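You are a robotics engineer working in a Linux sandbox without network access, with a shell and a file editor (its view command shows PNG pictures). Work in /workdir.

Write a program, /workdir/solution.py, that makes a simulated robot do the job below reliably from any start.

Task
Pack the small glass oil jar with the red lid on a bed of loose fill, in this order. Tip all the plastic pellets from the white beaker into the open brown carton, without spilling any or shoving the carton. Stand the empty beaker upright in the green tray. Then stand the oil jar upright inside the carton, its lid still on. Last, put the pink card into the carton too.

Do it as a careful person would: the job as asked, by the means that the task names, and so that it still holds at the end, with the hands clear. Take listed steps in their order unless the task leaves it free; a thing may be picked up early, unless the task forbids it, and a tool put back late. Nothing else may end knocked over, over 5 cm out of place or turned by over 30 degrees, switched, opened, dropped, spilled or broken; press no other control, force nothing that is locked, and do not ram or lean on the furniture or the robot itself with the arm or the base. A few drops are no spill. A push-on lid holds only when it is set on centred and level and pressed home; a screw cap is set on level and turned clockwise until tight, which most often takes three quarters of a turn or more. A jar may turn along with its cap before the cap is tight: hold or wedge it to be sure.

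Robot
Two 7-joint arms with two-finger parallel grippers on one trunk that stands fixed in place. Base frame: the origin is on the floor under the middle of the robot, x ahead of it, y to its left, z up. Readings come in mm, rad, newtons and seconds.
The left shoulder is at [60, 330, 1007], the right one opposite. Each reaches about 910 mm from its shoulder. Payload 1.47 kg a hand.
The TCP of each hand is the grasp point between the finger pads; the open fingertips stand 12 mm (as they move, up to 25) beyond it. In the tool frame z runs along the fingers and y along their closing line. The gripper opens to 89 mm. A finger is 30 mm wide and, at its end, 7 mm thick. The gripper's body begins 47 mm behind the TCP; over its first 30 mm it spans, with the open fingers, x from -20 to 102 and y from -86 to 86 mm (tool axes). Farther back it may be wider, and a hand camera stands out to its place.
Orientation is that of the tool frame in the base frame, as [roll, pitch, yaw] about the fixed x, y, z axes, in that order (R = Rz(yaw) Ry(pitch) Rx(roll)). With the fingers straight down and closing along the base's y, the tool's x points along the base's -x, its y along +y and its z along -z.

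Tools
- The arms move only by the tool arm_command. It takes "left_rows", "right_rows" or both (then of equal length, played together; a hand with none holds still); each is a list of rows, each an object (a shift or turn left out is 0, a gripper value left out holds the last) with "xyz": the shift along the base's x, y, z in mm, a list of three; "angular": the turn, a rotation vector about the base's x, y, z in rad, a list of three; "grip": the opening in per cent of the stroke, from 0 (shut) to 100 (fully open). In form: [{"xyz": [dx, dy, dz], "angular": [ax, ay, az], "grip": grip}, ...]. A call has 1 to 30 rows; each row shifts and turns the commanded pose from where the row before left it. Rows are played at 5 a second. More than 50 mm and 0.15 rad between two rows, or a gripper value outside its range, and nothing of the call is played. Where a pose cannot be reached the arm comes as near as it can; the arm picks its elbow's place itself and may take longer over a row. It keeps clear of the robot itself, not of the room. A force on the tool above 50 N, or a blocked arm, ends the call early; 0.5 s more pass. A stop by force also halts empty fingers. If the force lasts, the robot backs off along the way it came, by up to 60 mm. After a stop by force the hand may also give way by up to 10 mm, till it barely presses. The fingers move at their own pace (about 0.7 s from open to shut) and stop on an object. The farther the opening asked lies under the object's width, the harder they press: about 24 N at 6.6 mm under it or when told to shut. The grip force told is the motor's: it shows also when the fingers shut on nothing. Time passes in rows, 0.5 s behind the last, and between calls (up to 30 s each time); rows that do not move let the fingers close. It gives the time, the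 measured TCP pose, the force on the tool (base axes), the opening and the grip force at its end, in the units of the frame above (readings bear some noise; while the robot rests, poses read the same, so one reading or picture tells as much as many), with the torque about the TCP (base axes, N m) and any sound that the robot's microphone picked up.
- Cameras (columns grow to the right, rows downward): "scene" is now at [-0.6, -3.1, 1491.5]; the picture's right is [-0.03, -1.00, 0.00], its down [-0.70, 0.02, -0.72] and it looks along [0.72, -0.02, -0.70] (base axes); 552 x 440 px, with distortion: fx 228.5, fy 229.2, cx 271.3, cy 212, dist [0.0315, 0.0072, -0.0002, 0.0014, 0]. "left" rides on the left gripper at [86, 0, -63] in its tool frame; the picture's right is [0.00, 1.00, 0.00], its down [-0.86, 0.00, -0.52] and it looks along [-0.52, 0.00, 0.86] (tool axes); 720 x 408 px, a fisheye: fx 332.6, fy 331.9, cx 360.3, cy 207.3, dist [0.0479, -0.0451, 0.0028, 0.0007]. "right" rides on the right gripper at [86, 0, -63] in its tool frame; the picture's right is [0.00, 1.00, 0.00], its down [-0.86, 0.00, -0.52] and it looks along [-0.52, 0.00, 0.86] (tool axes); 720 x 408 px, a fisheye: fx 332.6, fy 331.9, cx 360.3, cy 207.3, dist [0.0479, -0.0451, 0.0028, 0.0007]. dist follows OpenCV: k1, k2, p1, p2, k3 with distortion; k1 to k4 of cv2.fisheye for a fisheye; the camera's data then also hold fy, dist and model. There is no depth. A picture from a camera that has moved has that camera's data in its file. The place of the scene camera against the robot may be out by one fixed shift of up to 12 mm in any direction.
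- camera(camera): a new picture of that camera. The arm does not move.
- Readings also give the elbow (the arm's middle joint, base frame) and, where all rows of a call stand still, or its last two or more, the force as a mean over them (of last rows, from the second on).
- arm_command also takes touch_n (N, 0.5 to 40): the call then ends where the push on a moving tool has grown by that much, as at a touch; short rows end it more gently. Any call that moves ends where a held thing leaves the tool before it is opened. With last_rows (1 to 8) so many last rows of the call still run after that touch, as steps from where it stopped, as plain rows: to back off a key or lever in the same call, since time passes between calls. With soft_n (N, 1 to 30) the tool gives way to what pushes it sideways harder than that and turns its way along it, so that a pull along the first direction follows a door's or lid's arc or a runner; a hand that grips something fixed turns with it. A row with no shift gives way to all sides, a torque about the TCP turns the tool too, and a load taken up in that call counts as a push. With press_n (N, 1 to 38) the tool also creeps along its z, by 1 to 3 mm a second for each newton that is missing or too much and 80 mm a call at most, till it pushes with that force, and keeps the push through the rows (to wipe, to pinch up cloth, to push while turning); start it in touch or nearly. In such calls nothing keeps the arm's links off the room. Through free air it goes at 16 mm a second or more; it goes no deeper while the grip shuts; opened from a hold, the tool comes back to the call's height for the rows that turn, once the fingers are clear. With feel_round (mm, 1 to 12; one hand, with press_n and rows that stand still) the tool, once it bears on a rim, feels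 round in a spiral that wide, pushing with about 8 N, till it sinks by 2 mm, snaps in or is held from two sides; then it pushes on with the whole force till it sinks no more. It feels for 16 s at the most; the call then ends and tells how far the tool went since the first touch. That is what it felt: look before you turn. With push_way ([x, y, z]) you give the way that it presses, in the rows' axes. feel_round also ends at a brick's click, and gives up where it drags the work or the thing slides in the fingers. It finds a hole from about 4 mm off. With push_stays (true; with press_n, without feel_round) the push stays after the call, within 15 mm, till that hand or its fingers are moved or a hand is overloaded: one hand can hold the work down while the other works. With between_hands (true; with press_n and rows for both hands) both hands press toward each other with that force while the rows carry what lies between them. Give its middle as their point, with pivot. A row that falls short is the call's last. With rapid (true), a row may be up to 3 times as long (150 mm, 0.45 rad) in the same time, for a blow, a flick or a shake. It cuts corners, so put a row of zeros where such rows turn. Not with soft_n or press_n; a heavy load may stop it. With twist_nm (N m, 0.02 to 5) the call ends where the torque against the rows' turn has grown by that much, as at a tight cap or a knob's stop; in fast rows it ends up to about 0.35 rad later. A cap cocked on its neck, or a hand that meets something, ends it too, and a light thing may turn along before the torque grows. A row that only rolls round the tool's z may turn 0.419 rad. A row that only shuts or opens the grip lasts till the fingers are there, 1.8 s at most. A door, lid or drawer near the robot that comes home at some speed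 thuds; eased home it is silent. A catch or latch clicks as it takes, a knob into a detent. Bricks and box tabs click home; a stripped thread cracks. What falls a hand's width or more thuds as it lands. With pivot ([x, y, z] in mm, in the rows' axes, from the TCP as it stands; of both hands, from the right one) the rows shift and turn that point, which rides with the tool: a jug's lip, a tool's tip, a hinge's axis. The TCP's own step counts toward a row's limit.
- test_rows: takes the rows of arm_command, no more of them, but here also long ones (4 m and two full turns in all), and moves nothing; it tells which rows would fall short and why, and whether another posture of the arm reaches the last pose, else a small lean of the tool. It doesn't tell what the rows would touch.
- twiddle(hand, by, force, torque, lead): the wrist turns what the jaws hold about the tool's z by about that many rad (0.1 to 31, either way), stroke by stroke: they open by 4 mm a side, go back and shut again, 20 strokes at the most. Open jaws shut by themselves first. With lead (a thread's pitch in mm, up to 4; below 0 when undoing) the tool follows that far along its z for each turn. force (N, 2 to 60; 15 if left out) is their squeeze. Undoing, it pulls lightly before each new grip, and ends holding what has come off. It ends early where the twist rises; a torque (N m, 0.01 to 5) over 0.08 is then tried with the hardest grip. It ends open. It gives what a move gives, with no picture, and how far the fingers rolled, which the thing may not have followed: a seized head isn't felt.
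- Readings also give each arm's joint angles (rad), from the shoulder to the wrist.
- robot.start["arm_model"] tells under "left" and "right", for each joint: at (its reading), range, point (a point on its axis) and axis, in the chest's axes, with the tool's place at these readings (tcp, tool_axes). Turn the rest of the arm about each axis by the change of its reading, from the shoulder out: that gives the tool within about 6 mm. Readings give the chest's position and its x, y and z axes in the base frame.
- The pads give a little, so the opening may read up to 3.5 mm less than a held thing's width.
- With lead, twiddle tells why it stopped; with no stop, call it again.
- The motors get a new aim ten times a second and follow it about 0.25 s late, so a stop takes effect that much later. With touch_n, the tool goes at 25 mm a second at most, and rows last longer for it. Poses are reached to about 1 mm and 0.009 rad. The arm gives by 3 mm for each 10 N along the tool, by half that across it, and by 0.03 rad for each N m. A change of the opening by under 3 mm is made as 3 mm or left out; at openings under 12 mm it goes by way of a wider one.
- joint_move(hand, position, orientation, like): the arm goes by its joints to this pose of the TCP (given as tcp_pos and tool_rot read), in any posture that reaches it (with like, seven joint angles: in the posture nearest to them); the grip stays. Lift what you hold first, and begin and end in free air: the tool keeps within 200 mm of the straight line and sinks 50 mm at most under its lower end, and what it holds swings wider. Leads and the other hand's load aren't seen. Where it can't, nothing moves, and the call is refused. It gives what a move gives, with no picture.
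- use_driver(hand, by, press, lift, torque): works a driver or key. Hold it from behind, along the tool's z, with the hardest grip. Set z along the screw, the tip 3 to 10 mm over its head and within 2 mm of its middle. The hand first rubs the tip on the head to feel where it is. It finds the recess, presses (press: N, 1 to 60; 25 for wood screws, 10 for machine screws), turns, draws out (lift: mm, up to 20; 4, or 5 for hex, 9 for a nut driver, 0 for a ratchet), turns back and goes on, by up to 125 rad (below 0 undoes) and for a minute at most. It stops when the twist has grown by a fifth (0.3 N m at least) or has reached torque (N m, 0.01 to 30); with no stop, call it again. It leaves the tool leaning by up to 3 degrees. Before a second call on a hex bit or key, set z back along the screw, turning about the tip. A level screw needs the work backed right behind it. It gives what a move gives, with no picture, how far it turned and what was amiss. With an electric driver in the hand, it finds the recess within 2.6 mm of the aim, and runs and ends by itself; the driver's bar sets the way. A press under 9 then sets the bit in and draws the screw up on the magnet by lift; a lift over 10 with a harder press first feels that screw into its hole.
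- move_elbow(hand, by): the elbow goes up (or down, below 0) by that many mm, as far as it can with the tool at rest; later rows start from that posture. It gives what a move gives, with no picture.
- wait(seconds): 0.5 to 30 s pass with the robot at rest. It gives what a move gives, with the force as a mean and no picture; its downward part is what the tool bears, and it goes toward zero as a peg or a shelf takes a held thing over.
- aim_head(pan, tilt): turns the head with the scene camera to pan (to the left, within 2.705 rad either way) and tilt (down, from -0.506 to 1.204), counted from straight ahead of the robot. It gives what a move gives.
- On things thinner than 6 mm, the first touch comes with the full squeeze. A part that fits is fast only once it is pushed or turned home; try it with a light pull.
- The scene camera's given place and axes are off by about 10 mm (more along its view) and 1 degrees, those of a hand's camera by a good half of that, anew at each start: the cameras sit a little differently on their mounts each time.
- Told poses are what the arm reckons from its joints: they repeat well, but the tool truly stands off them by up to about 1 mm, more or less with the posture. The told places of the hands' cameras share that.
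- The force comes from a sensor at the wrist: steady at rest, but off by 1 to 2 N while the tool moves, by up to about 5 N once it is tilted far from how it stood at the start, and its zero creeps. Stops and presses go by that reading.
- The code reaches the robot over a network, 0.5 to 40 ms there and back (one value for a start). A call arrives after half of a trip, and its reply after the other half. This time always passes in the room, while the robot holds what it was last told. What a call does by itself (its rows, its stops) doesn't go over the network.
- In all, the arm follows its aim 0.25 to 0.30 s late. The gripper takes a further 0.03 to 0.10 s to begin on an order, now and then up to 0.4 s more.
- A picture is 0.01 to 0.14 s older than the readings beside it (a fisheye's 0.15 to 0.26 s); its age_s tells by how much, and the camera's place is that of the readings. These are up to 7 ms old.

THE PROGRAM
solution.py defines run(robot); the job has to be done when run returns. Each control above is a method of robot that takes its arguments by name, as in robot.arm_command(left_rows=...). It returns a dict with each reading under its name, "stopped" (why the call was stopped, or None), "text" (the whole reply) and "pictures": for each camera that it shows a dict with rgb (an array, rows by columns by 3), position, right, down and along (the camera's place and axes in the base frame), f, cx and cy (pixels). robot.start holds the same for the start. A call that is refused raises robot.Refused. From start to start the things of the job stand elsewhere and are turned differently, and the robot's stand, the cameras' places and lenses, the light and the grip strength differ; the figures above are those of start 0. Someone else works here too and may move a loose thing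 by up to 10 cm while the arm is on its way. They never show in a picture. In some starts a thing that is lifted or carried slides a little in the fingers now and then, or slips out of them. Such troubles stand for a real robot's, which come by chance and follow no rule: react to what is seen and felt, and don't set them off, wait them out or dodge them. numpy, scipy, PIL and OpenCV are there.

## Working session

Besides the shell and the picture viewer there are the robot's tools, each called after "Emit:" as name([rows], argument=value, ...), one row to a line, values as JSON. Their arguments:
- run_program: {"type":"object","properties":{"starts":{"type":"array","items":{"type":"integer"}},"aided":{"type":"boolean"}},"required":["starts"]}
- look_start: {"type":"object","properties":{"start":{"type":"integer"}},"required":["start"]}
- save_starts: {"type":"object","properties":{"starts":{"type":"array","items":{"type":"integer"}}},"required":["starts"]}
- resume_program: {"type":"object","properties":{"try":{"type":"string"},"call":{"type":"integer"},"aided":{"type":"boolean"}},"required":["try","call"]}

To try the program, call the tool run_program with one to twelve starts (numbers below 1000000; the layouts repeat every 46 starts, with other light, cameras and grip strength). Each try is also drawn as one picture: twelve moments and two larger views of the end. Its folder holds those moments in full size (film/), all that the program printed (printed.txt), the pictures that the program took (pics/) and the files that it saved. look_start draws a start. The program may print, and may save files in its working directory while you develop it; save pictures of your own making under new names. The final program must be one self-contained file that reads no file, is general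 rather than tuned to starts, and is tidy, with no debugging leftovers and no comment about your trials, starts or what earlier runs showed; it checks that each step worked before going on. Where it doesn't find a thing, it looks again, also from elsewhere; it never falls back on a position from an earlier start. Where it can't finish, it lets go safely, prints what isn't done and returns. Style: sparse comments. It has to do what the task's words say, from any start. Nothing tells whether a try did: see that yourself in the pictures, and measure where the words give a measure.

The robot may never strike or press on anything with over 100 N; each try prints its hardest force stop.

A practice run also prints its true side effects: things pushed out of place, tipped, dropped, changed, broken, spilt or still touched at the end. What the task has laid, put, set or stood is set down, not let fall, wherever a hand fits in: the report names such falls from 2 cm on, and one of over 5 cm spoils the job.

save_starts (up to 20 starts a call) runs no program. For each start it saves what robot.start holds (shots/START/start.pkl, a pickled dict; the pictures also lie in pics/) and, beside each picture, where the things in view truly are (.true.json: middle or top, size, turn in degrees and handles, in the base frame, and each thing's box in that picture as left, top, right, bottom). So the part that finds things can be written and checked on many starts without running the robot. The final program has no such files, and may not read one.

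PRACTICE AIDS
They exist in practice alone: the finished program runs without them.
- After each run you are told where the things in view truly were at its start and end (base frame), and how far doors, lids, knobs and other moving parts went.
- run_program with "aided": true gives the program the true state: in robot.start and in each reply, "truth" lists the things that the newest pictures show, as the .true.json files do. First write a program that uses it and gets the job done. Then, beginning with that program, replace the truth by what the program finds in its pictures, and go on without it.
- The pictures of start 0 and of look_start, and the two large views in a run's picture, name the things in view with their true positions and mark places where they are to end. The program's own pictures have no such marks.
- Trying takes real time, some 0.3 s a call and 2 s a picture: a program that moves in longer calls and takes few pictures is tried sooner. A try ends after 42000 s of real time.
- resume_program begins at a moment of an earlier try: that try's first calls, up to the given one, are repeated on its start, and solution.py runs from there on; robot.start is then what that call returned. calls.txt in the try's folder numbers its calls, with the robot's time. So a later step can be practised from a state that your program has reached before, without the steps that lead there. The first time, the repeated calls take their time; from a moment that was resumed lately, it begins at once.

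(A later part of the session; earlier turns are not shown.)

```bash
cd /workdir/dev; cat src/e_job.py
```

```text
# ---------------------------------------------------------------- the job

POURER, PACKER = "right", "left"

# The beaker is held from the side, this high above its foot and with the tool dipping so.
BEAKER_HOLD, BEAKER_DIP = 72.0, 12 * DEG
BEAKER_BALLS = np.vstack([np.c_[circle(33, 8, 119), np.full(8, 12)], np.c_[circle(28, 8, 11), np.full(8, 12)],
                          [(0, 0, 44, 41), (0, 0, 86, 43)]])
# Tilt and height of the lip while pouring, and how far ahead of the lip the pellets settle.
POUR_ARC, POUR_THROW = [(0, 1010), (35, 968), (70, 917), (90, 892), (132, 870)], 60.0
JAR_HOLD = 99.0
JAR_BALLS = np.array([(0, 0, z, 30) for z in (26, 55, 84)], float)
# The card is slid until a long edge hangs over. It is pinched off its middle, so that it lies under the camera.
OVERHANG, PINCH_OFF, PINCH_ASIDE, SLIDE_WIDTH = 24.0, 30.0, 28.0, 34.0
CARD_REACH = PINCH_OFF - OVERHANG + CARD[1]
CARD_LOAD = np.array([(x + PINCH_ASIDE, 0, CARD_REACH - z, 5) for x in np.linspace(-59, 59, 5) for z in (5, 38, 71)])
# The opening at which the jaws hold each thing.
HOLDS = {"beaker": (80.5, 88.0), "jar": (51.0, 60.0), "card": (0.7, 6.0)}


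def carried(balls, hold, rot):
    """Balls about a thing's foot, as seen from a tool that holds it so high."""
    return np.c_[(balls[:, :3] - UP * hold) @ rot, balls[:, 3]]


BEAKER_LOAD = carried(BEAKER_BALLS + (2, 0, 0, 0), BEAKER_HOLD, tool(0, BEAKER_DIP))


def apart(first, second):
    return norm(first.pos - second.pos) + 100 * abs(wrap(first.yaw - second.yaw, np.pi))


class Job(Body):
    def __init__(self, robot):
        super().__init__(robot)
        self.poured = False
        self.bed = None
        self.jar_grasp = None
        self.origins = {}

    def survey(self):
        """Find the bench and all five things."""
        self.bench = find_bench(View(self.robot.start["pictures"]["scene"]))
        if not self.bench:
            raise Trouble("the bench is not to be seen")
        for hand in OTHER:
            self.notice(self.develop(hand, self.robot.start["pictures"][hand]))
        self.stand_by(POURER, self.bench.world([400, 200, 0]))
        self.notice(self.look(POURER))
        view, _ = self.look_down(PACKER, self.bench.world([45, 260, 0]), 430)
        side = Place(self.bench.world([0, 260, 0]), self.bench.yaw - np.pi / 2)
        score, side = find_edge(view, side, np.arange(-280, 240, 4), np.arange(-45, 45, 1.0), [0])
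        print("   side", round(score, 2), side.pos @ heading(-45 * DEG))
        if score > 0.15:
            self.bench = Place(side.world([260, 0, 0]), self.bench.yaw)
        self.trace_front(view, 200)
        self.stand_by(PACKER, self.bench.world([200, 250, 0]))
        self.notice(self.look(PACKER))
        for name in ("carton", "tray", "beaker", "jar", "card"):
            if name not in self.things:
                self.search(name, list(OTHER))

    def trace_front(self, view, x):
        """Sharpen the line of the bench's front edge about this spot; gives whether it showed."""
        score, edge = find_edge(view, Place(self.bench.world([x, 0, 0]), self.bench.yaw), np.arange(-170, 171, 3),
                                np.arange(-40, 40, 0.5), np.arange(-3, 3.1, 0.25) * DEG)
        print("   edge", round(score, 2), edge.yaw / DEG, edge.pos @ heading(45 * DEG))
        if score > 0.15:
            self.bench = Place(edge.world([-x, 0, 0]), edge.yaw)
        return score > 0.15

    # Taking and putting

    def approach(self, hand, name, stages):
        """Bring the open hand around a thing, looking on the way and following the thing if it was moved."""
        for _ in range(4):
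            planned = self.things[name].pos
            keys = self.begin(hand, stages())
            drift = self.see(name, hand).pos - planned
            if norm(drift) < 10:
                break
        for last, key in zip(keys, keys[1:-1]):
            if last is not keys[0]:
                drift = self.see(name, hand).pos - planned
            if norm(drift) > 14:
                raise Trouble(f"the {name} was moved")
            self.exits[hand].append(replace(last, pos=last.pos + drift))
            self.move(hand, [self.exits[hand][-1], replace(key, pos=key.pos + drift)], step=16)
        return keys[-1]

    def holds(self, hand, name):
        return HOLDS[name][0] < self.width(hand) < HOLDS[name][1]

    def lift(self, hand, name, squeeze, top):
        """Shut the jaws on a thing, raise it to the key's height and check that it came along."""
        opening = self.width(hand)
        self.grip(hand, squeeze)
        if not self.holds(hand, name):
            self.grip(hand, opening)
            raise Trouble(f"the jaws missed the {name}")
        pos, rot = self.aims[hand]
        self.held[hand], self.origins[hand] = name, [replace(top, pos=level(pos, top.pos[2])), Key(pos, rot)] + self.exits[hand]
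        self.move(hand, [Key(pos + UP * 12, rot)], step=4)
        self.move(hand, self.origins[hand][:1], step=16)
        self.exits[hand] = []
        if not self.holds(hand, name):
            raise Trouble(f"the {name} slipped out")

    def take(self, hand, name, stages, squeeze):
        self.grip(hand, 89)
        self.search(name, [hand, OTHER[hand]])
        self.lift(hand, name, squeeze, self.approach(hand, name, stages))

    def hover(self, hand, name, stages, free):
        """Go over the carton or the tray, and follow it if it was moved meanwhile."""
        for _ in range(4):
            planned = self.things[name]
            keys = self.begin(hand, stages(), free)
            now = self.search(name, [OTHER[hand]])
            if apart(now, planned) < max(8, 1.5 * now.doubt):
                return keys
        raise Trouble(f"the {name} does not keep its place")

    def lower(self, hand, z, force):
        """Go down until a touch, which is to come with the TCP near this height; gives how far above it came."""
        pos, rot = self.aims[hand]
        self.exits[hand] = [Key(pos, rot)]
        self.move(hand, [Key(level(pos, z + 42), rot)], step=16)
        for _ in range(3):
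            height = self.aims[hand][0][2]
            if not self.move(hand, [Key(level(pos, z - 16), rot)], step=1.8, touch_n=force):
                raise Trouble("nothing was felt underneath")
            if self.aims[hand][0][2] < z + 12 or height - self.aims[hand][0][2] < 2.5:
                break
        return self.aims[hand][0][2] - z

    def release(self, hand, opening, keys):
        """Open the jaws and withdraw along the keys, of which the first is where the hand was to be."""
        offset = self.aims[hand][0] - keys[0].pos
        self.grip(hand, opening)
        self.held[hand] = None
        self.exits[hand] = [replace(key, pos=key.pos + offset) for key in keys[:0:-1]]
        self.leave(hand)

    # The beaker

    def beaker_grasps(self):
        foot, routes = self.things["beaker"].pos, []
        for yaw in self.headings(POURER, foot, 90, 10):
            rot, way = tool(yaw, BEAKER_DIP), heading(yaw)
            pos = foot + UP * BEAKER_HOLD - 2 * way
            near = pos - 75 * rot[:, 2]
            routes.append(Route([Key(near - 20 * way + UP * 130, rot), Key(near, rot),
                                 Key(pos - 34 * rot[:, 2], rot, skip=("beaker",)), Key(pos, rot, skip=("beaker",)),
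                                 Key(pos + UP * 160, rot, load=BEAKER_LOAD, skip=("beaker", "bench"))]))
        return routes

    def pours(self):
        """Ways to tip the beaker about its lip and back, for a bed in the carton's farther half if may be."""
        carton, routes = self.things["carton"], []
        shoulder = self.arms[POURER].points[0]
        for end in (-1, 1):
            bed = carton.world([66 * end, 0, 0])
            cost = 0.3 + (norm(shoulder - carton.pos) - norm(shoulder - bed)) / 200
            for yaw in self.headings(POURER, bed, 75, 15):
                for side in (-1, 1):
                    ahead = heading(yaw)
                    way = side * np.cross(ahead, UP)
                    lip = bed - POUR_THROW * way
                    if np.any(abs(carton.local(lip)[:2]) > CARTON[:2] / 2 - 44):
                        continue
                    keys = []
                    for tilt, z in POUR_ARC + POUR_ARC[-2::-1]:
                        spin = turn(ahead * side * tilt * DEG)
                        pos = level(lip, z) - spin @ (UP * (BEAKER_H - BEAKER_HOLD) + BEAKER_R * way + 2 * ahead)
                        keys.append(Key(pos, spin @ tool(yaw, BEAKER_DIP), load=BEAKER_LOAD, skip=("beaker",)))
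                    routes.append(Route(keys, cost))
        return routes

    def beaker_stands(self):
        tray, routes = self.things["tray"], []
        for spot in ((0, 0), (-50, 0), (50, 0), (-50, -20), (-50, 20), (50, -20), (50, 20)):
            foot = tray.world([*spot, FLOOR])
            for yaw in self.headings(POURER, foot, 45, 15):
                rot = tool(yaw, BEAKER_DIP)
                pos = foot + UP * BEAKER_HOLD - 2 * heading(yaw)
                near = pos - 75 * rot[:, 2]
                routes.append(Route([Key(pos + UP * 160, rot, load=BEAKER_LOAD, skip=("beaker",)),
                                     Key(pos, rot, skip=("beaker",)), Key(near, rot, skip=("beaker",)),
                                     Key(near + UP * 140, rot, skip=("beaker",))], norm(np.array(spot) / (130, 40))))
        return routes

    def take_beaker(self):
        def stages():
            return [self.beaker_grasps()] + ([] if self.poured else [self.pours()]) + [self.beaker_stands()]

        if not self.held[POURER]:
            self.take(POURER, "beaker", stages, 77)

    def pour(self):
        self.take_beaker()
        self.look(POURER)
        keys = self.hover(POURER, "carton", lambda: [self.pours(), self.beaker_stands()], False)
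        self.look(POURER)
        self.exits[POURER] = keys[:1]
        self.move(POURER, keys[1:3], step=8, swivel=0.07)
        self.exits[POURER] = keys[:3]
        self.move(POURER, keys[3:len(POUR_ARC)], step=4, swivel=0.035)
        self.call("wait", seconds=1.0)
        self.leave(POURER)
        self.look(POURER)
        self.poured = True

    def stand_beaker(self):
        self.take_beaker()
        self.stand_by(PACKER, self.things["tray"].pos)
        keys = self.hover(POURER, "tray", lambda: [self.beaker_stands()], True)
        self.look(POURER)
        if self.lower(POURER, keys[1].pos[2], 3) > 22:
            raise Trouble("the beaker meets something above the tray's floor")
        self.things["beaker"] = Place(level(keys[1].pos, BENCH_Z + FLOOR), doubt=np.inf)
        self.release(POURER, 89, keys[1:])
        foot = self.search("beaker", [POURER, PACKER]).pos
        if np.any(abs(self.things["tray"].local(foot)[:2]) > TRAY[:2] / 2 - 30):
            raise Trouble("the beaker is not in the tray")

    # The jar

    def jar_grasps(self, dip, roll):
        foot, routes = self.things["jar"].pos, []
        load = carried(JAR_BALLS, JAR_HOLD, tool(0, dip, roll))
        for yaw in self.headings(PACKER, foot, 90, 15):
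            rot = tool(yaw, dip, roll)
            pos = foot + UP * JAR_HOLD
            routes.append(Route([Key(pos - 130 * rot[:, 2] + UP * 30, rot), Key(pos - 64 * rot[:, 2], rot),
                                 Key(pos, rot, skip=("jar",)), Key(pos + UP * 150, rot, 56, load, ("jar", "bench"))]))
        return routes

    def jar_stands(self, dip, roll):
        foot, routes = self.things["carton"].world(self.bed), []
        load = carried(JAR_BALLS, JAR_HOLD, tool(0, dip, roll))
        for yaw in self.headings(PACKER, foot, 90, 15):
            rot = tool(yaw, dip, roll)
            pos = foot + UP * JAR_HOLD
            routes.append(Route([Key(pos + UP * 140, rot, 56, load, ("jar",)), Key(pos, rot, 76, load, ("jar", "bench")),
                                 Key(pos - 70 * rot[:, 2], rot, 76, skip=("jar",)),
                                 Key(pos - 110 * rot[:, 2] + UP * 30, rot, 76, skip=("jar",))]))
        return routes

    def jar_stages(self):
        """The grasp and the setting down, with the tool as upright as reach and room allow."""
        options = []
        for dip in np.array([90, 70, 50, 30]) * DEG:
            for roll in (0, np.pi):
                best = self.plan(PACKER, [self.jar_grasps(dip, roll), self.jar_stands(dip, roll)])
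                if best:
                    options.append((best[0] + 0.6 * np.cos(dip), dip, roll))
            if options and min(options)[0] < 0.8:
                break
        if not options:
            raise Trouble("the jar is out of reach")
        self.jar_grasp = min(options)[1:]
        return [self.jar_grasps(*self.jar_grasp), self.jar_stands(*self.jar_grasp)]

    def carton_floor(self, hand, colours):
        """Look into the carton from above: the points of its floor and what the picture shows there."""
        for _ in range(3):
            aimed = self.things["carton"]
            view, seen = self.look_down(hand, aimed.pos, 390)
            if "carton" in seen and apart(self.things["carton"], aimed) < 25:
                points = grid(Place(np.zeros(3)), np.arange(-134, 135, 2.0), np.arange(-94, 95, 2.0)) + UP * (FLOOR + 5)
                return points, np.nan_to_num(view.sample(colours(view), self.things["carton"].world(points)))
        raise Trouble("the carton does not show from above")

    def find_bed(self):
        """The spot of the carton's floor that the pellets cover best."""
        points, grey = self.carton_floor(PACKER, lambda view: view.blue > -0.17)
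        cover = cv2.GaussianBlur(grey, (0, 0), 11, borderType=cv2.BORDER_CONSTANT)
        cover[np.any(abs(points[..., :2]) > CARTON[:2] / 2 - 48, -1)] = 0
        print("   bed", cover.max(), points.reshape(-1, 3)[cover.argmax()], grey.sum() * 4)
        if cover.max() < 0.15:
            raise Trouble("no bed of pellets shows in the carton")
        self.bed = level(points.reshape(-1, 3)[cover.argmax()], FLOOR + 9)

    def pack_jar(self):
        if not self.held[PACKER]:
            self.stand_by(POURER, self.things["carton"].pos)
            if self.bed is None:
                self.find_bed()
            self.take(PACKER, "jar", self.jar_stages, 0)
        self.look(PACKER)
        keys = self.hover(PACKER, "carton", lambda: [self.jar_stands(*self.jar_grasp)], False)
        self.look(PACKER)
        rise = self.lower(PACKER, keys[1].pos[2], 5)
        foot = level(keys[1].pos, BENCH_Z + self.bed[2])
        self.things["jar"] = Place(foot, doubt=np.inf)
        self.release(PACKER, 76, keys[1:])
        lean = norm(self.see("jar", PACKER).pos - foot) / JAR_H
        print("   jar rise", rise, "lean", lean / DEG)

    # The card

    def card_pinches(self, x):
        inward, routes = heading(self.bench.yaw + np.pi / 2), []
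        for roll in (-90, 90):
            rot = tool(self.bench.yaw + np.pi / 2, 0, roll * DEG)
            pos = self.bench.world([x, -PINCH_OFF, CARD[2] + 0.3]) - PINCH_ASIDE * rot[:, 0]
            routes.append(Route([Key(pos - 30 * inward + UP * 130, rot, 30), Key(pos - 45 * inward + UP * 70, rot, 30),
                                 Key(pos - 45 * inward, rot, 30), Key(pos, rot, 30, touching=True),
                                 Key(pos + UP * 190, rot, 0, touching=True)]))
        return routes

    def card_paths(self):
        """Ways to slide the card to the edge, best first: the cost, the spot along the edge and the card's places."""
        card, bench = self.things["card"], self.bench
        walls = [box(self.things["carton"], CARTON), box(self.things["tray"], TRAY)]
        corners = slab(*(CARD - 4)[:2], 1)
        rim = np.linspace(corners[[0, 1, 3, 2]], corners[[1, 3, 2, 0]], 8)
        start_x, start_y, _ = bench.local(card.pos)
        least = wrap(bench.yaw - card.yaw, np.pi)
        paths = []
        for x in np.r_[start_x, np.arange(240, 660, 30)]:
            goal = bench.world([x, CARD[1] / 2 - OVERHANG, 0])
            vias = [bench.world([*via, 0]) for via in ((x, 45), (x, 75), (start_x, 45), (x, start_y))]
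            for spin in (least, least - np.pi * np.sign(least)):
                for via in vias + [goal] * int(abs(spin) < 0.3):
                    path = [card, Place(via, card.yaw), Place(via, card.yaw + spin), Place(goal, card.yaw + spin)]
                    swept = np.array([Place(a.pos + t * (b.pos - a.pos), a.yaw + t * (b.yaw - a.yaw)).world(rim)
                                      for a, b in zip(path, path[1:]) for t in np.linspace(0, 1, 10)])
                    gaps = np.min([wall(swept).min((1, 2)) for wall in walls], 0)
                    if gaps.min() > min(gaps[0] - 1, 5):
                        length = norm(via - card.pos) + norm(goal - via)
                        far_turn = abs(spin) * max(0, bench.local(via)[1] - 75) / 100
                        paths.append((length / 300 + abs(spin) / 3 + far_turn + max(0, 1 - gaps[10:].min() / 25), x, path))
        return sorted(paths, key=lambda entry: entry[0])

    def card_slides(self, path):
        """Ways for two fingertips to take the card along that path."""
        inner = np.sign(path[-1].local(path[-1].pos + heading(self.bench.yaw + np.pi / 2))[1])
        tips = np.array([(x, y, 0) for x in (-15, 15) for y in (-24, 24)], float)
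        routes = []
        for along in (0, -25, 25):
            for twist in np.arange(4) * np.pi / 2:
                for lean in (0, -22, 22):
                    spots = [place.world([along, 14 * inner, CARD[2]]) for place in path]
                    rots = [tool(place.yaw + twist, (90 + lean) * DEG) for place in path]
                    if min(self.bench.local(spot + tips @ rot.T)[:, 1].min() for spot, rot in zip(spots, rots)) < 3:
                        continue
                    keys = [Key(spot - rot @ (-15 * np.sign(lean), 0, tip_length(SLIDE_WIDTH)), rot, SLIDE_WIDTH,
                                skip=("bench",)) for spot, rot in zip(spots, rots)]
                    high, low, end = (replace(keys[i], pos=keys[i].pos + UP * z) for i, z in ((0, 150), (0, 35), (-1, 150)))
                    routes.append(Route([high, low, *keys, end], abs(along) / 150 + abs(lean) / 80))
        return routes

    def choose_slide(self):
        """The slides along the best path that ends where the card can be pinched."""
        pinches, best, least = {}, None, np.inf
        for cost, x, path in self.card_paths()[:80]:
            if cost + 0.6 > least:
                break
            if x not in pinches:
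                pinches[x] = self.plan(POURER, [self.card_pinches(x)])
            if pinches[x] and cost + pinches[x][0] + 0.2 < least:
                routes = self.card_slides(path)
                slide = self.plan(POURER, [routes])
                if slide and cost + pinches[x][0] + slide[0] < least:
                    best, least = routes, cost + pinches[x][0] + slide[0]
        if not best:
            raise Trouble("there is no way to slide the card to the edge")
        return best

    def slide_card(self):
        self.grip(POURER, SLIDE_WIDTH)
        planned = self.things["card"]
        keys = self.begin(POURER, [self.choose_slide()])
        self.exits[POURER] = keys[:1]
        self.move(POURER, keys[1:2], step=20)
        if apart(self.see("card", POURER), planned) > 10:
            raise Trouble("the card was moved")
        self.move(POURER, [replace(keys[2], pos=keys[2].pos + UP * 8)], step=8)
        if not self.shift(POURER, -UP * 16, step=1.2, touch_n=3):
            raise Trouble("the fingers did not feel the card")
        for last, key in zip(keys[2:], keys[3:-1]):
            if norm(key.pos - last.pos) > 1 or norm(turn_between(last.rot, key.rot)) > 0.01:
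                self.exits[POURER] = []
                self.move(POURER, [replace(key, pos=level(key.pos, self.aims[POURER][0][2]))], step=5, swivel=0.06,
                          press_n=5, push_way=[0, 0, -1])
        self.exits[POURER] = keys[-1:]
        self.shift(POURER, UP * 15, step=5)
        self.leave(POURER)

    def card_at_edge(self):
        """Look at the card and the edge; the card's spot along the edge if it can be pinched there, else None."""
        x = self.bench.local(self.things["card"].pos)[0]
        view, seen = self.look_down(POURER, self.bench.world([x, 45, 0]), 320)
        if "card" not in seen or not self.trace_front(view, x):
            raise Trouble("the card or the bench's edge does not show")
        card = self.things["card"]
        x, y, _ = self.bench.local(card.pos)
        print("   card", x, CARD[1] / 2 - y, wrap(card.yaw - self.bench.yaw, np.pi) / DEG)
        ready = CARD[1] / 2 - y > OVERHANG - 6 and abs(wrap(card.yaw - self.bench.yaw, np.pi)) < 7 * DEG
        return x if ready and self.plan(POURER, [self.card_pinches(x)]) else None

    def take_card(self):
        self.stand_by(PACKER, self.things["carton"].pos)
        self.search("card", [POURER, PACKER])
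        for _ in range(5):
            x = self.card_at_edge()
            if x is not None:
                break
            self.slide_card()
        else:
            raise Trouble("the card does not follow the fingers")
        self.grip(POURER, 30)
        planned = self.things["card"]
        keys = self.begin(POURER, [self.card_pinches(x)])
        if apart(self.see("card", POURER), planned) > 12:
            raise Trouble("the card was moved")
        self.exits[POURER] = keys[:3]
        self.move(POURER, keys[1:3], step=20)
        if self.move(POURER, keys[3:4], step=4, touch_n=5):
            raise Trouble("the fingers met something before the card")
        self.lift(POURER, "card", 0, keys[-1])

    def card_lays(self):
        """Ways to set the card on its far edge, leaning so that it lies down on the carton's free floor."""
        carton, jar, routes = self.things["carton"], self.things["jar"], []
        for x in np.arange(-100, 101, 20):
            for y in (-50, -25, 0, 25, 50):
                foot = carton.world([x, y, FLOOR])
                for yaw in carton.yaw + np.arange(12) * np.pi / 6:
                    flat = Place(foot - CARD[1] / 2 * heading(yaw), yaw + np.pi / 2)
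                    if (np.any(abs(carton.local(flat.world(slab(*CARD)))[:, :2]) > CARTON[:2] / 2 - 12)
                            or box(flat, CARD)(level(jar.pos, foot[2])) < JAR_R + 15):
                        continue
                    for roll in (-90, 90):
                        rot = tool(yaw, 68 * DEG, roll * DEG)
                        pos = foot - rot @ (PINCH_ASIDE, 0, CARD_REACH)
                        routes.append(Route([Key(pos + UP * 170, rot, 0, CARD_LOAD), Key(pos, rot, 24, CARD_LOAD, ("bench",)),
                                             Key(pos - 15 * heading(yaw), rot, 24, skip=("bench",)),
                                             Key(pos - 15 * heading(yaw) + UP * 170, rot, 24, skip=("bench",))]))
        return routes

    def pack_card(self):
        if not self.held[POURER]:
            self.take_card()
        self.look(POURER)
        keys = self.hover(POURER, "carton", lambda: [self.card_lays()], True)
        self.look(POURER)
        if not self.holds(POURER, "card"):
            raise Trouble("the card slipped out")
        rise = self.lower(POURER, keys[1].pos[2], 2)
        print("   card rise", rise)
        if rise > 28:
            raise Trouble("the card meets something above the carton's floor")
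        self.release(POURER, 24, keys[1:])
        _, pink = self.carton_floor(POURER, lambda view: view.mask("pink"))
        print("   pink", pink.sum() * 4 / (CARD[0] * CARD[1]))

    # Seeing it through

    def recover(self):
        """Note what was lost from the hands, and bring both into free air."""
        for hand in OTHER:
            self.call("wait", seconds=0.5)
            if self.held[hand] and not self.holds(hand, self.held[hand]):
                self.held[hand] = None
            try:
                self.leave(hand)
            except Trouble:
                self.exits[hand] = []

    def persist(self, step):
        for left in range(5, -1, -1):
            try:
                return step()
            except Trouble as trouble:
                print(f"{step.__name__}: {trouble}")
                self.recover()
                if not left:
                    raise


def run(robot):
    job = Job(robot)
    steps = [(job.survey, "finding the things"), (job.pour, "tipping the pellets into the carton"),
             (job.stand_beaker, "standing the beaker in the tray"), (job.pack_jar, "standing the jar in the carton"),
             (job.pack_card, "putting the card into the carton")]
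    try:
        while steps:
            print("==", steps[0][1], job.state["t"])
            job.persist(steps[0][0])
            steps.pop(0)
    except Trouble as trouble:
        print(f"Stopped, as {trouble}. Not done: {'; '.join(what for _, what in steps)}.")
    else:
        print("Done.")
```

```bash
cd /workdir/dev; cat dbg.py; echo ------; cat fake.py; echo ------; cat t20.py; echo -----; cat x3.py; echo ----; cat v.py; cat a.txt b.txt; ls /workdir /workdir/runs; ls /workdir/shots | head -60
```

```text
# ---- debugging hooks (practice only)
import time as _t
np.set_printoptions(precision=1, suppress=True, linewidth=200)
_N = {'carton': 'packing carton', 'tray': 'tray', 'card': 'lot card', 'jar': 'oil jar', 'beaker': 'pellet beaker'}
_notice, _begin, _call, _plan = Body.notice, Body.begin, Body.call, Arm.plan
_count = [0]
def _c(self, control, **a):
    r = _call(self, control, **a); _count[0] += 1
    if r.get("stopped"): print("   stop", _count[0], control, r["stopped"])
    extra = [l for l in r["text"].split("\n") if any(w in l.lower() for w in ("sound", "heard", "thud", "microph"))]
    if extra: print("   text", _count[0], extra)
    if control == "arm_command" and any("grip" in row for k in a if k.endswith("_rows") for row in a[k]):
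        h = "left" if "left_rows" in a else "right"
        print("   grip", _count[0], h, r[h + "_gripper_width"], r[h + "_grasp_force"], r[h + "_force"], r[h + "_tcp_pos"])
    return r
def _n(self, view, *a):
    t = _t.process_time(); seen = _notice(self, view, *a)
    T = {x['name']: x for x in self.state.get("truth", []) or []}
    out = []
    for n in seen:
        p = self.things[n]; tr = T.get(_N[n])
        out.append(f"{n} {(p.pos - tr['centre'])[:2]}" + (f" tilt{tr['tilt']}" if tr['tilt'] else "") if tr else f"{n} {p.pos[:2]}")
    print(f"   look {_count[0]} t={self.state['t']:.0f} from {view.pos.round()}", *out, f"({_t.process_time() - t:.1f}s)")
    return seen
def _p(self, stages, room, now, free, rng):
    t = _t.process_time(); b = _plan(self, stages, room, now, free, rng)
    print("   plan", [len(s) for s in stages], None if not b else (round(float(b[0]), 2), "direct" if b[1] is None else b[1].round(1).tolist()), f"({_t.process_time() - t:.1f}s)")
    return b
Body.notice, Body.call, Arm.plan = _n, _c, _p
------
"""Kinematic stand-in: perfect sight, no physics."""
import lib;from lib import *;import cam
N={'carton':'packing carton','tray':'tray','card':'lot card','jar':'oil jar','beaker':'pellet beaker'}
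class FakeRobot:
    class Refused(Exception):pass
    def __init__(s,n):
        s.start=cam.start(n);s.arms={h:Arm(s.start,h) for h in OTHER};s.q={h:np.array(s.start[h+'_joint angles']) for h in OTHER};s.w={h:88.8 for h in OTHER};s.t=0
    def reply(s,**k):
        r=dict(stopped=None,text='',t=s.t);r.update(k)
        for h in OTHER:
            p,R,_,_=s.arms[h].links(s.q[h][None]);r[h+'_tcp_pos']=p[0];r[h+'_tool_rot']=Rotation.from_matrix(R[0]).as_euler('xyz');r[h+'_joint angles']=s.q[h];r[h+'_gripper_width']=s.w[h]
        return r
    def wait(s,seconds):s.t+=seconds;return s.reply()
    def joint_move(s,hand,position,orientation,like):
        s.t+=abs(s.q[hand]-like).max()/.75+.5;s.q[hand]=np.array(like);return s.reply()
    def arm_command(s,left_rows=None,right_rows=None,**k):
        h='left' if left_rows else 'right';a=s.arms[h];p,R,_,_=a.links(s.q[h][None])
        for row in left_rows or right_rows:
            if 'grip' in row:s.w[h]=row['grip']*.888
            p=p+row.get('xyz',np.zeros(3));R=turn(row.get('angular',np.zeros(3)))@R
            s.q[h]=a.solve(s.q[h][None],p,R,3)[0][0];s.t+=.2
        s.t+=.5
        return s.reply()
def setup(n):
    r=FakeRobot(n);j=Job(r);T=cam.truth(n)
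    b=find_bench(View(r.start['pictures']['scene']));ax,ay=heading(-45*DEG),heading(45*DEG)
    y=round((b.world([300,0,0])@ay+10-35)/50)*50+35;x=round((b.world([0,250,0])@ax+20-13)/50)*50+13
    j.bench=Place(level(x*ax+y*ay,720),-45*DEG)
    j.things={k:Place(level(T[v]['centre'],720),0. if k in('jar','beaker') else T[v]['yaw']*DEG,3.) for k,v in N.items()}
    return j
------
from fake import *
import sys,time
np.set_printoptions(precision=1,suppress=True,linewidth=200)
log=[]
_b=Body.begin
def begin(self,hand,stages,free=True):
    t=time.time();best=self.plan(hand,stages,free)
    if not best:raise Trouble('no way '+str([len(s) for s in stages])+sys._getframe(1).f_code.co_name)
    keys=best[3][0].keys;a=self.arms[hand];room=self.room(hand)
    q=(self.posture(hand) if best[1] is None else best[1])[None];gap=99
    for k in keys:
        p,R,_,_=a.links(q);n=8
        for i in range(1,n+1):
            q,_=a.solve(q,p+(k.pos-p)*i/n,turn(turn_between(R,k.rot)*i/n)@R,3);gap=min(gap,a.clearance(q,k,room)[0])
    if len(keys)>1:log.append(f'{best[0]:.1f}/{gap:.0f}'+('' if best[1] is None else 'j'))
    self.move(hand,keys[:1]) if best[1] is None else self.transfer(hand,best[1],keys[0])
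    return keys
Body.begin=begin
def one(s,shake=0):
    j=setup(s);log.clear();R,L='right','left';rng=np.random.default_rng(s+shake);t=time.time()
    try:
        j.stand_by(R,j.bench.world([400,200,0]));j.stand_by(L,j.bench.world([200,250,0]))
        log.append('grasp');k=j.begin(R,[j.beaker_grasps(),j.pours(),j.beaker_stands()]);j.move(R,k[1:]);j.held[R]='beaker'
        log.append('pour');k=j.begin(R,[j.pours(),j.beaker_stands()],False);j.move(R,k[1:])
        tilt=k[3].rot@k[0].rot.T@UP;c=j.things['carton'];bed=c.local(k[3].pos+tilt*(58+POUR_THROW));j.bed=level(bed,13)
        j.stand_by(L,j.things['tray'].pos)
        log.append('stand');k=j.begin(R,[j.beaker_stands()]);j.move(R,k[1:]);j.held[R]=None;j.things['beaker']=Place(level(k[1].pos,724))
        j.stand_by(R,c.pos)
        log.append('jar');k=j.begin(L,j.jar_stages());j.move(L,k[1:]);j.held[L]='jar';log.append(str(np.array(j.jar_grasp)/DEG))
        k=j.begin(L,[j.jar_stands(*j.jar_grasp)],False);j.move(L,k[1:]);j.held[L]=None;j.things['jar']=Place(c.world(j.bed))
        j.stand_by(L,c.pos)
        log.append('slide');j.grip(R,34);k=j.begin(R,[j.choose_slide()]);j.move(R,k[1:]);x=j.bench.local(k[-2].pos)[0];log.append(f'x{j.bench.local(j.things["card"].pos)[0]:.0f}>{x:.0f} lean{np.arccos(-k[0].rot[2,2])/DEG:.0f}')
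        log.append('pinch');k=j.begin(R,[j.card_pinches(x)]);j.move(R,k[1:]);j.grip(R,0);j.held[R]='card'
        log.append('lay');k=j.begin(R,[j.card_lays()]);j.move(R,k[1:])
    except Trouble as e:log.append('FAIL '+str(e))
    print(s,*log,f'{j.robot.t:.0f}s cpu {time.time()-t:.0f}',flush=True)
if __name__=='__main__':
    for s in eval(sys.argv[1]):one(s)
-----

import pickle
def run(robot):
    print(list(robot.start))
    d = pickle.load(open('/workdir/shots/0/start.pkl', 'rb'))
    now = robot.start
    class R:
        start = d
        Refused = robot.Refused
    job = Job(R); job.robot = robot; job.state.update(now); job.aims = {h: job.pose(h) for h in OTHER}
    ax, ay = heading(-45 * DEG), heading(45 * DEG)
    job.bench = Place(level(113 * ax + 235 * ay, 720), -45 * DEG)
    job.things = dict(carton=Place(np.array([508, 130, 720.]), 42 * DEG), jar=Place(np.array([557, 183, 734.])), tray=Place(np.array([803, -330, 720.]), 161 * DEG), beaker=Place(np.array([799, -330, 724.])))
    job.held['right'] = 'card'
    R = [Route(r.keys[:2]) for r in job.card_lays()]
    keys = job.begin('right', [R])
    def show():
        job.look('left'); print([(t['centre'], t['tilt'], t['foot_top_z']) for t in job.state['truth'] if t['name'] == 'lot card'], job.state['right_force'], job.state['right_tcp_pos'])
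    job.look('right'); show()
    print("rise", job.lower('right', keys[1].pos[2], 1.5)); show(); job.look('right')
    job.grip('right', 20); show(); job.look('right')
    job.leave('right'); show()
    job.grip('right', 0)
----
import sys,cv2,numpy as np
from cam import grid
cols=int(sys.argv[1]); sc=float(sys.argv[2])
ims=[cv2.imread(f) for f in sys.argv[3:]]
H=max(i.shape[0] for i in ims);W=max(i.shape[1] for i in ims)
out=[]
for f,i in zip(sys.argv[3:],ims):
    o=np.zeros((H,W,3),np.uint8);o[:i.shape[0],:i.shape[1]]=i
    o=cv2.resize(o,None,fx=sc,fy=sc,interpolation=cv2.INTER_AREA if sc<1 else cv2.INTER_CUBIC)
    cv2.putText(o,f.split('/')[-1][:-4],(3,14),0,.5,(0,255,255),1);out.append(o)
cv2.imwrite('/workdir/dev/o.png',grid(out,cols))
0 grasp 0.8/33j pour 0.4/33 stand 0.2/22 jar 0.4/25j [ 90. 180.] 0.1/28 slide 0.1/65 x450>450 lean0 pinch 0.1/30 lay 1.0/14 86s cpu 9
1 grasp 0.8/33j pour 0.4/29 stand 0.2/22 jar 0.4/25j [ 70. 180.] 0.1/28 slide 0.3/27 x307>385 lean0 pinch 0.4/30j lay 1.2/14j 90s cpu 11
2 grasp 0.8/33j pour 0.5/27 stand 0.2/22 jar 0.6/23j [ 70. 180.] 0.1/27 slide 0.1/99 x396>396 lean0 pinch 0.1/30 lay 1.1/15j 88s cpu 10
3 grasp 0.8/33j pour 0.4/33 stand 0.2/22 jar 0.5/25j [ 90. 180.] 0.0/28 slide 0.1/46 x342>360 lean0 pinch 0.5/30j lay 1.3/14j 89s cpu 10
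4 grasp 0.8/33j pour 0.3/28 stand 0.2/23 jar 0.4/25j [ 70. 180.] 0.1/28 slide 0.2/54 x531>531 lean0 pinch 0.3/30j lay 1.3/14j 92s cpu 11
5 grasp 1.9/25j pour 1.5/15 stand 0.3/22 jar 0.6/25j [90.  0.] 0.1/28 slide 0.1/57 x442>442 lean0 pinch 0.1/30 lay 0.7/21j 90s cpu 10
6 grasp 0.8/33j pour 0.4/28 stand 0.2/24 jar 0.4/25j [ 90. 180.] 0.1/28 slide 0.4/27j x352>390 lean0 pinch 0.4/30j lay 1.2/14j 85s cpu 19
7 grasp 0.8/31j pour 0.3/31 stand 0.1/24 jar 0.4/24j [ 90. 180.] 0.1/27 slide 0.1/37 x487>480 lean0 pinch 0.3/30j lay 1.2/14j 83s cpu 10
8 grasp 1.4/33j pour 0.9/31 stand 0.3/24j jar 0.5/25j [90.  0.] 0.1/28 slide 0.2/30 x279>330 lean0 pinch 0.4/30 FAIL the right hand fell short 79s cpu 12
9 grasp 0.7/33j pour 0.4/28 stand 0.2/23 jar 0.5/25j [ 70. 180.] 0.1/28 slide 0.1/99 x407>407 lean0 pinch 0.3/30j lay 1.2/14j 88s cpu 11
10 grasp 1.6/33j pour 1.3/15 stand 0.1/24 jar 0.5/25j [90.  0.] 0.0/28 slide 0.1/47 x331>331 lean0 pinch 0.4/30j lay 0.6/21j 85s cpu 8
11 grasp 1.6/22j pour 0.9/30 stand 0.3/22 jar 0.5/25j [90.  0.] 0.1/27 slide 0.3/34 x307>335 lean0 pinch 0.4/30j lay 1.3/14j 91s cpu 21
12 grasp 0.8/29j pour 0.3/28 stand 0.2/23 jar 0.5/25j [ 90. 180.] 0.1/28 slide 0.1/36 x409>409 lean0 pinch 0.2/30 lay 1.2/14j 91s cpu 10
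13 grasp 0.7/33j pour 0.3/29 stand 0.1/24 jar 0.4/25j [ 90. 180.] 0.1/28 slide 0.1/45 x423>423 lean0 pinch 0.4/30j lay 1.2/15j 90s cpu 11
14 grasp 0.7/28j pour 0.3/30 stand 0.1/24 jar 0.4/25j [ 70. 180.] 0.1/28 slide 0.1/57 x353>353 lean0 pinch 0.1/30 lay 1.2/14j 89s cpu 10
15 grasp 1.4/33j pour 0.9/29 stand 0.2/23 jar 0.4/25j [ 70. 180.] 0.1/27 slide 0.1/34 x401>401 lean0 pinch 0.4/30j lay 1.2/14j 93s cpu 11
16 grasp 0.9/33j pour 0.4/25 stand 0.2/24 jar 0.4/25j [ 90. 180.] 0.1/27 slide 0.1/53 x437>437 lean0 pinch 0.3/30j lay 1.3/14j 85s cpu 9
17 grasp 0.7/33j pour 0.3/29 stand 0.1/24 jar 0.5/25j [ 90. 180.] 0.1/28 slide 0.3/29 x354>329 lean0 pinch 0.5/30j lay 1.2/14j 87s cpu 9
18 grasp 0.8/33j pour 0.3/29 stand 0.2/24 jar 0.4/25j [ 70. 180.] 0.1/27 slide 0.1/43 x433>433 leannan pinch 0.4/30j lay 1.2/15j 89s cpu 11
19 grasp 0.7/33j pour 0.3/32 stand 0.1/24 jar 0.4/25j [ 90. 180.] 0.1/28 slide 0.2/41 x272>330 lean0 pinch 0.6/30j lay 1.9/10j 92s cpu 11
20 grasp 0.7/33j pour 0.3/29 stand 0.1/24 jar 0.5/25j [ 70. 180.] 0.1/28 slide 0.2/47 x368>368 lean0 pinch 0.5/30j lay 1.2/15j 91s cpu 10
21 grasp 0.7/33j pour 0.3/28 stand 0.1/24 jar 0.5/25j [ 90. 180.] 0.1/28 slide 0.1/39 x431>431 lean0 pinch 0.4/30j lay 1.2/12 88s cpu 9
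22 grasp 0.8/33j pour 0.4/28 stand 0.2/22 jar 0.5/25j [ 90. 180.] 0.1/28 slide 0.2/51 x391>391 lean0 pinch 0.4/30j lay 1.3/14j 90s cpu 10
23 grasp 0.8/29j pour 0.3/28 stand 0.2/23 jar 0.5/25j [70.  0.] 0.1/28 slide 0.4/35 x306>330 lean22 pinch 0.3/30 lay 1.3/14j 93s cpu 10
24 grasp 1.5/33j pour 1.0/30 stand 0.3/23 jar 0.2/25 [ 90. 180.] 0.1/28 slide 0.2/28 x246>360 leannan pinch 0.5/30j lay 1.2/14j 88s cpu 11
25 grasp 0.8/32j pour 0.4/29 stand 0.2/23 jar 0.4/25j [ 90. 180.] 0.1/28 slide 0.1/49 x407>407 lean0 pinch 0.3/30j lay 1.2/14j 85s cpu 10
26 grasp 0.7/33j pour 0.3/30 stand 0.1/24 jar 0.4/25j [ 90. 180.] 0.1/28 slide 0.2/61 x358>358 lean0 pinch 0.4/30j lay 1.3/14j 90s cpu 10
27 grasp 0.4/32 pour 0.3/30 stand 0.1/24 jar 1.1/18j [50.  0.] 0.2/22 slide 0.3/41 x199>275 lean0 pinch 0.4/30 FAIL the right hand fell short 78s cpu 13
28 grasp 0.6/32 pour 0.4/28 stand 0.2/23 jar 0.5/25j [ 90. 180.] 0.1/28 slide 0.1/80 x341>341 lean0 pinch 0.4/30j lay 1.3/14j 90s cpu 10
29 grasp 0.7/33j pour 0.3/32 stand 0.2/24 jar 0.5/25j [ 90. 180.] 0.1/28 slide 0.5/56 x366>390 lean22 pinch 0.4/30j lay 1.3/14j 90s cpu 12
30 grasp 0.8/29j pour 0.3/32 stand 0.2/23 jar 0.5/25j [70.  0.] 0.1/28 slide 0.1/46 x353>353 lean0 pinch 0.5/30j lay 1.3/14j 89s cpu 8
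31 grasp 0.8/33j pour 0.3/30 stand 0.1/24 jar 0.4/25j [ 70. 180.] 0.1/28 slide 0.1/43 x341>341 lean0 pinch 0.4/30j lay 1.2/14j 92s cpu 11
32 grasp 0.7/33j pour 0.3/32 stand 0.1/24 jar 0.5/25j [ 90. 180.] 0.1/28 slide 0.2/26 x366>366 lean0 pinch 0.4/30j lay 1.2/14j 88s cpu 8
33 grasp 0.7/25j pour 0.3/28 stand 0.1/24 jar 0.3/25j [ 90. 180.] 0.1/28 slide 0.1/29 x307>330 lean0 pinch 0.5/30j lay 1.3/14j 85s cpu 10
34 grasp 1.3/33j pour 0.8/30 stand 0.2/22 jar 0.5/25j [90.  0.] 0.1/28 slide 0.1/34 x264>330 lean0 pinch 0.4/30j lay 1.7/11j 92s cpu 10
35 grasp 0.8/33j pour 0.3/30 stand 0.1/24 jar 0.4/25j [ 90. 180.] 0.1/28 slide 0.3/22 x334>360 lean0 pinch 0.4/30j lay 1.2/14j 87s cpu 10
36 grasp 1.7/29j pour 1.3/16 stand 0.1/24 jar 0.2/25 [ 90. 180.] 0.0/28 slide 0.1/45 x480>480 lean0 pinch 0.1/30 lay 0.6/21j 89s cpu 10
37 grasp 0.7/33j pour 0.4/29 stand 0.2/24 jar 0.4/25j [ 90. 180.] 0.0/27 slide 0.1/61 x348>348 lean0 pinch 0.2/30 lay 1.2/14j 86s cpu 10
38 grasp 0.7/33j pour 0.3/28 stand 0.2/24 jar 0.4/25j [ 90. 180.] 0.0/27 slide 0.1/49 x429>429 lean0 pinch 0.3/30j lay 1.2/14j 84s cpu 9
39 grasp 1.2/25j pour 0.7/30 stand 0.3/22 jar 0.5/25j [90.  0.] 0.1/29 slide 0.1/43 x470>470 lean0 pinch 0.3/30j lay 1.3/14j 88s cpu 10
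40 grasp 1.1/33j pour 0.7/23 stand 0.2/22 jar 0.5/25j [70.  0.] 0.0/27 slide 0.4/45j x150>300 lean0 pinch 0.4/30j lay 1.1/15j 87s cpu 13
41 grasp 0.9/29j pour 0.5/27 stand 0.1/24 jar 0.4/25j [ 90. 180.] 0.0/28 slide FAIL there is no way to slide the card to the edge 63s cpu 8
42 grasp 1.3/33j pour 0.7/26 stand 0.2/24 jar 0.2/25 [ 90. 180.] 0.1/28 slide 0.1/43 x307>360 lean0 pinch 0.5/30j lay 1.2/15j 92s cpu 14
43 grasp 1.2/33j pour 0.7/29 stand 0.2/23 jar 0.4/25j [ 90. 180.] 0.1/27 slide 0.1/38 x461>461 lean0 pinch 0.3/30j lay 1.3/14j 86s cpu 11
44 grasp 0.8/27j pour 0.4/28 stand 0.2/24 jar 0.4/25j [ 90. 180.] 0.1/28 slide 0.3/34 x307>305 lean0 pinch 0.8/30j lay 1.3/14j 87s cpu 11
45 grasp 0.7/29j pour 0.3/31 stand 0.1/24 jar 0.5/25j [70.  0.] 0.0/28 slide 0.5/49 x367>367 lean22 pinch 0.4/30j lay 1.2/14j 88s cpu 10
/workdir:
dev
pics
runs
shots
solution.py
start0

/workdir/runs:
004_start0
005_start0
006_start0
007_start0
008_start0
009_start0
009_start11
009_start17
009_start4
010_start0
011_start0
012_start0
0
1
10
11
12
13
14
15
16
17
18
19
2
20
21
22
23
24
25
26
27
28
29
3
30
31
32
33
34
35
36
37
38
39
4
40
41
42
43
44
45
46
47
48
49
5
50
51
6
7
8
9
```

```bash
cd /workdir; cat runs/011_start0/printed.txt | head -120; cat shots/0/pics/*scene*.true.json
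```

```text
== survey 0.0
   look 0 t=0 from [ 285.  130. 1207.] carton [-1.4 -1.4] tray [-3.2 -9. ] beaker [-2.9 -1.7] jar [ 1.7 -2.5] card [-1.7 -3.2] (0.3s)
   look 0 t=0 from [ 266. -157. 1290.] carton [-1.4 -1.4] tray [-5.5  0.8] beaker [-6.4  0.1] jar [ 1.7 -2.5] card [-4.8  0.7] (0.2s)
   plan [3] (0.28, [2.3, -1.4, -0.5, 1.8, -1.0, 2.6, -2.5]) (0.0s)
   plan [3] (0.28, [2.3, -1.5, -0.5, 1.8, -1.0, 2.6, -2.6]) (0.0s)
   look 6 t=8 from [ 322.  379. 1212.] carton [-1.3 -0.9] beaker [-6.4  0.1] jar [ 2.  -2.1] card [-4.8  0.7] (0.2s)
   look 8 t=10 from [ 313. -380. 1216.] carton [-1.3 -0.9] tray [-5.3 -2.2] beaker [-1.5 -1.7] jar [ 2.  -2.1] card [-5.2 -4.1] (0.2s)
== pour 9.5
   grip 9 right 88.8 0.1 [0.2, 0.4, 0.2] [380.1, -315.6, 1149.6]
   look 11 t=12 from [ 313. -380. 1216.] carton [-1.3 -0.9] tray [-4.6 -2.7] beaker [-1.2 -2.3] jar [ 2.  -2.1] card [-4.7 -4.4] (0.2s)
   plan [19, 32, 49] (0.81, [0.3, 0.7, -0.6, 1.8, 1.7, 1.7, -2.4]) (3.3s)
   look 17 t=24 from [ 638. -246. 1042.] carton [-1.   4.8] beaker [ 0.8 -2.2] jar [ 2.  -2.1] (0.1s)
   look 20 t=29 from [ 643. -227.  911.] beaker [ 1.5 -2.1] (0.0s)
   look 23 t=32 from [ 650. -187.  903.] beaker [ 1.3 -2.5] (0.0s)
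   grip 25 right 83.6 18.9 [3.1, 1.5, 0.5] [657.9, -105.4, 792.7]
   plan [32, 49] (0.39, 'direct') (0.5s)
   look 32 t=44 from [ 321.  379. 1212.] carton [-0.1 -0.5] jar [ 2.7 -1.1] (0.1s)
== stand_beaker 66.7
   plan [3] (0.4, 'direct') (0.0s)
   plan [49] (0.22, 'direct') (0.6s)
   look 47 t=75 from [ 321.  380. 1212.] carton [-1.6 -0.3] tray [-4.6 -2.7] jar [ 1.5 -2. ] card [-4.7 -4.4] (0.2s)
   stop 49 arm_command stopped in row 26 (right hand): the force on the tool changed by as much as was asked; the commanded pose now lies on the row's line, as far along as the tool got
   grip 50 right 88.8 0.1 [2.5, 0.9, -0.7] [795.7, -334.9, 796.9]
   look 54 t=90 from [ 713. -424. 1055.] carton [-1.6 -0.3] beaker [-0.4 -2.3] jar [ 2.3 22.6] (0.2s)
== pack_jar 89.9
   plan [3] (0.43, [-0.7, -0.7, 0.4, 2.0, 0.4, 1.8, 1.6]) (0.0s)
   plan [10] (0.12, 'direct') (0.1s)
   look 59 t=101 from [ 484.  115. 1092.] carton [-0.5 -0. ] tray [-1.8 -4.4] card [-0.4 -1.1] (0.2s)
   grip 60 left 88.8 0.0 [-0.8, -0.3, 1.0] [523.6, 143.1, 997.2]
   look 62 t=104 from [ 484.  115. 1092.] carton [-0.5  0. ] tray [-1.6 -4.2] card [-0.3 -1.2] (0.2s)
   look 64 t=105 from [ 314. -384. 1216.] carton [-0.5  0. ] tray [-0.6 -0.8] beaker [-0.4 -2.3] jar [ 1.8 -1.9] card [-1.  -1.1] (0.2s)
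   plan [13, 13] (0.2, 'direct') (0.9s)
   plan [13, 13] (0.14, 'direct') (0.7s)
   plan [13, 13] (0.14, 'direct') (0.6s)
   look 67 t=111 from [ 669.  219. 1045.] jar [ 0.7 -0.6] (0.0s)
   look 70 t=114 from [669. 220. 949.] jar [1.  0.6] (0.0s)
   grip 72 left 55.6 24.1 [-0.4, 0.0, 0.1] [694.8, 300.5, 819.2]
   plan [13] (0.07, 'direct') (0.0s)
   look 77 t=124 from [ 314. -384. 1216.] carton [-0.5  0. ] tray [-0.9 -0.7] beaker [-0.4 -2.3] card [-0.8 -1.1] (0.2s)
   stop 79 arm_command stopped in row 26 (left hand): the force on the tool changed by as much as was asked; the commanded pose now lies on the row's line, as far along as the tool got
   grip 82 left 76.0 0.1 [0.1, 0.0, 0.0] [557.8, 185.5, 832.9]
   look 86 t=140 from [ 514.  114. 1035.] jar [ 0.5 -0.2] (0.1s)
jar rise 3.0 lean 0.7362464120469908
== take_card 139.7
   plan [3] (0.19, 'direct') (0.0s)
   look 89 t=145 from [ 314. -384. 1216.] carton [-0.5  0. ] tray [-1.  -0.6] beaker [-0.4 -2.3] jar [ 0.5 -0.2] card [-0.9 -1.2] (0.2s)
   plan [14] (0.08, 'direct') (0.1s)
   look 92 t=150 from [ 587. -208. 1049.] card [-0.1 -1.7] (0.2s)
   edge 0.35 -45.5 233.98712591520868
   card 482.0319476462764 0.3052110409487838 4.043133093830408
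   grip 93 right 34.0 0.0 [-0.5, -0.6, -1.7] [571.3, -184.3, 937.5]
   plan [2] (0.36, [-1.3, 0.7, 0.9, 2.5, 1.8, 1.0, 1.6]) (0.1s)
   plan [28] (0.08, 'direct') (0.6s)
   plan [28] (0.08, 'direct') (0.6s)
   plan [36] (0.08, 'direct') (0.5s)
   plan [2] (0.35, [-1.5, 1.0, 1.1, 2.5, 1.7, 0.7, 1.5]) (0.1s)
   plan [28] (0.08, 'direct') (0.6s)
   plan [36] (0.08, 'direct') (0.5s)
   plan [2] (0.35, [-1.6, 1.2, 1.2, 2.4, 1.5, 0.5, 1.6]) (0.1s)
   plan [28] (0.08, 'direct') (0.6s)
   plan [36] (0.08, 'direct') (0.6s)
   plan [2] (0.37, [-1.4, 0.7, 1.0, 2.6, 1.8, 1.0, 1.5]) (0.1s)
   plan [28] (0.09, 'direct') (0.6s)
   plan [36] (0.08, 'direct') (0.6s)
   plan [2] (0.37, [-1.6, 1.0, 1.2, 2.6, 1.8, 0.7, 1.3]) (0.1s)
   plan [2] (0.39, [-1.6, 1.1, 1.2, 2.7, 1.9, 0.6, 1.2]) (0.1s)
   plan [2] (0.46, [-1.6, 1.2, 1.2, 2.7, 2.0, 0.6, 1.0]) (0.1s)
   plan [28] (0.08, 'direct') (0.5s)
   look 97 t=165 from [ 537. -261.  846.] card [ 0.7 -0.1] (0.1s)
   stop 99 arm_command stopped in row 9 (right hand): the force on the tool changed by as much as was asked; the commanded pose now lies on the row's line, as far along as the tool got
   plan [14] (0.03, 'direct') (0.1s)
   look 105 t=177 from [ 591. -204. 1045.] tray [-0.4  1.1] card [-0.6 -1.4] (0.1s)
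   edge 0.38 -45.25 234.48748905095673
   card 480.2916285397945 22.192510610985593 3.5746915835524034
   grip 106 right 30.0 0.0 [-1.0, -0.2, -0.9] [585.9, -163.9, 937.5]
   plan [2] (0.36, [-1.6, 1.1, 1.2, 2.5, 1.6, 0.6, 1.5]) (0.1s)
   grip 116 right 2.3 21.1 [2.3, 1.2, -0.9] [542.1, -253.6, 722.2]
== lay_card 200.7
   plan [216] None (0.3s)
Traceback (most recent call last):
  File "solution.py", line 1220, in run
    step()
    ~~~~^^
  File "solution.py", line 1172, in lay_card
    keys = self.begin(POURER, [self.card_lays()])
  File "solution.py", line 590, in begin
    raise Trouble(f"the {hand} arm finds no clear way")
<run_path>.Trouble: the right arm finds no clear way
{"time_s": 0.0, "things": [{"name": "pellet beaker", "centre": [657.0, -101.0, 785.0], "size": [90.0, 88.0, 130.0], "yaw": 110.0, "tilt": 0, "foot_top_z": [720.0, 850.0], "box": [277, 209, 300, 245]}, {"name": "packing carton", "centre": [508.0, 130.0, 780.0], "size": [280.0, 200.0, 120.0], "yaw": -138.0, "tilt": 0, "foot_top_z": [720.0, 840.0], "box": [180, 218, 275, 314]}, {"name": "tray", "centre": [803.0, -330.0, 737.0], "size": [240.0, 170.0, 35.0], "yaw": 161.0, "tilt": 0, "foot_top_z": [720.0, 755.0], "box": [310, 189, 355, 235]}, {"name": "oil jar", "centre": [694.0, 299.0, 782.0], "size": [56.0, 55.0, 125.0], "yaw": 63.0, "tilt": 0, "foot_top_z": [720.0, 845.0], "box": [187, 214, 202, 236]}, {"name": "lot card", "centre": [591.0, -205.0, 721.0], "size": [127.0, 76.0, 2.0], "yaw": -41.0, "tilt": 0, "foot_top_z": [720.0, 722.0], "box": [297, 235, 329, 265]}]}
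```

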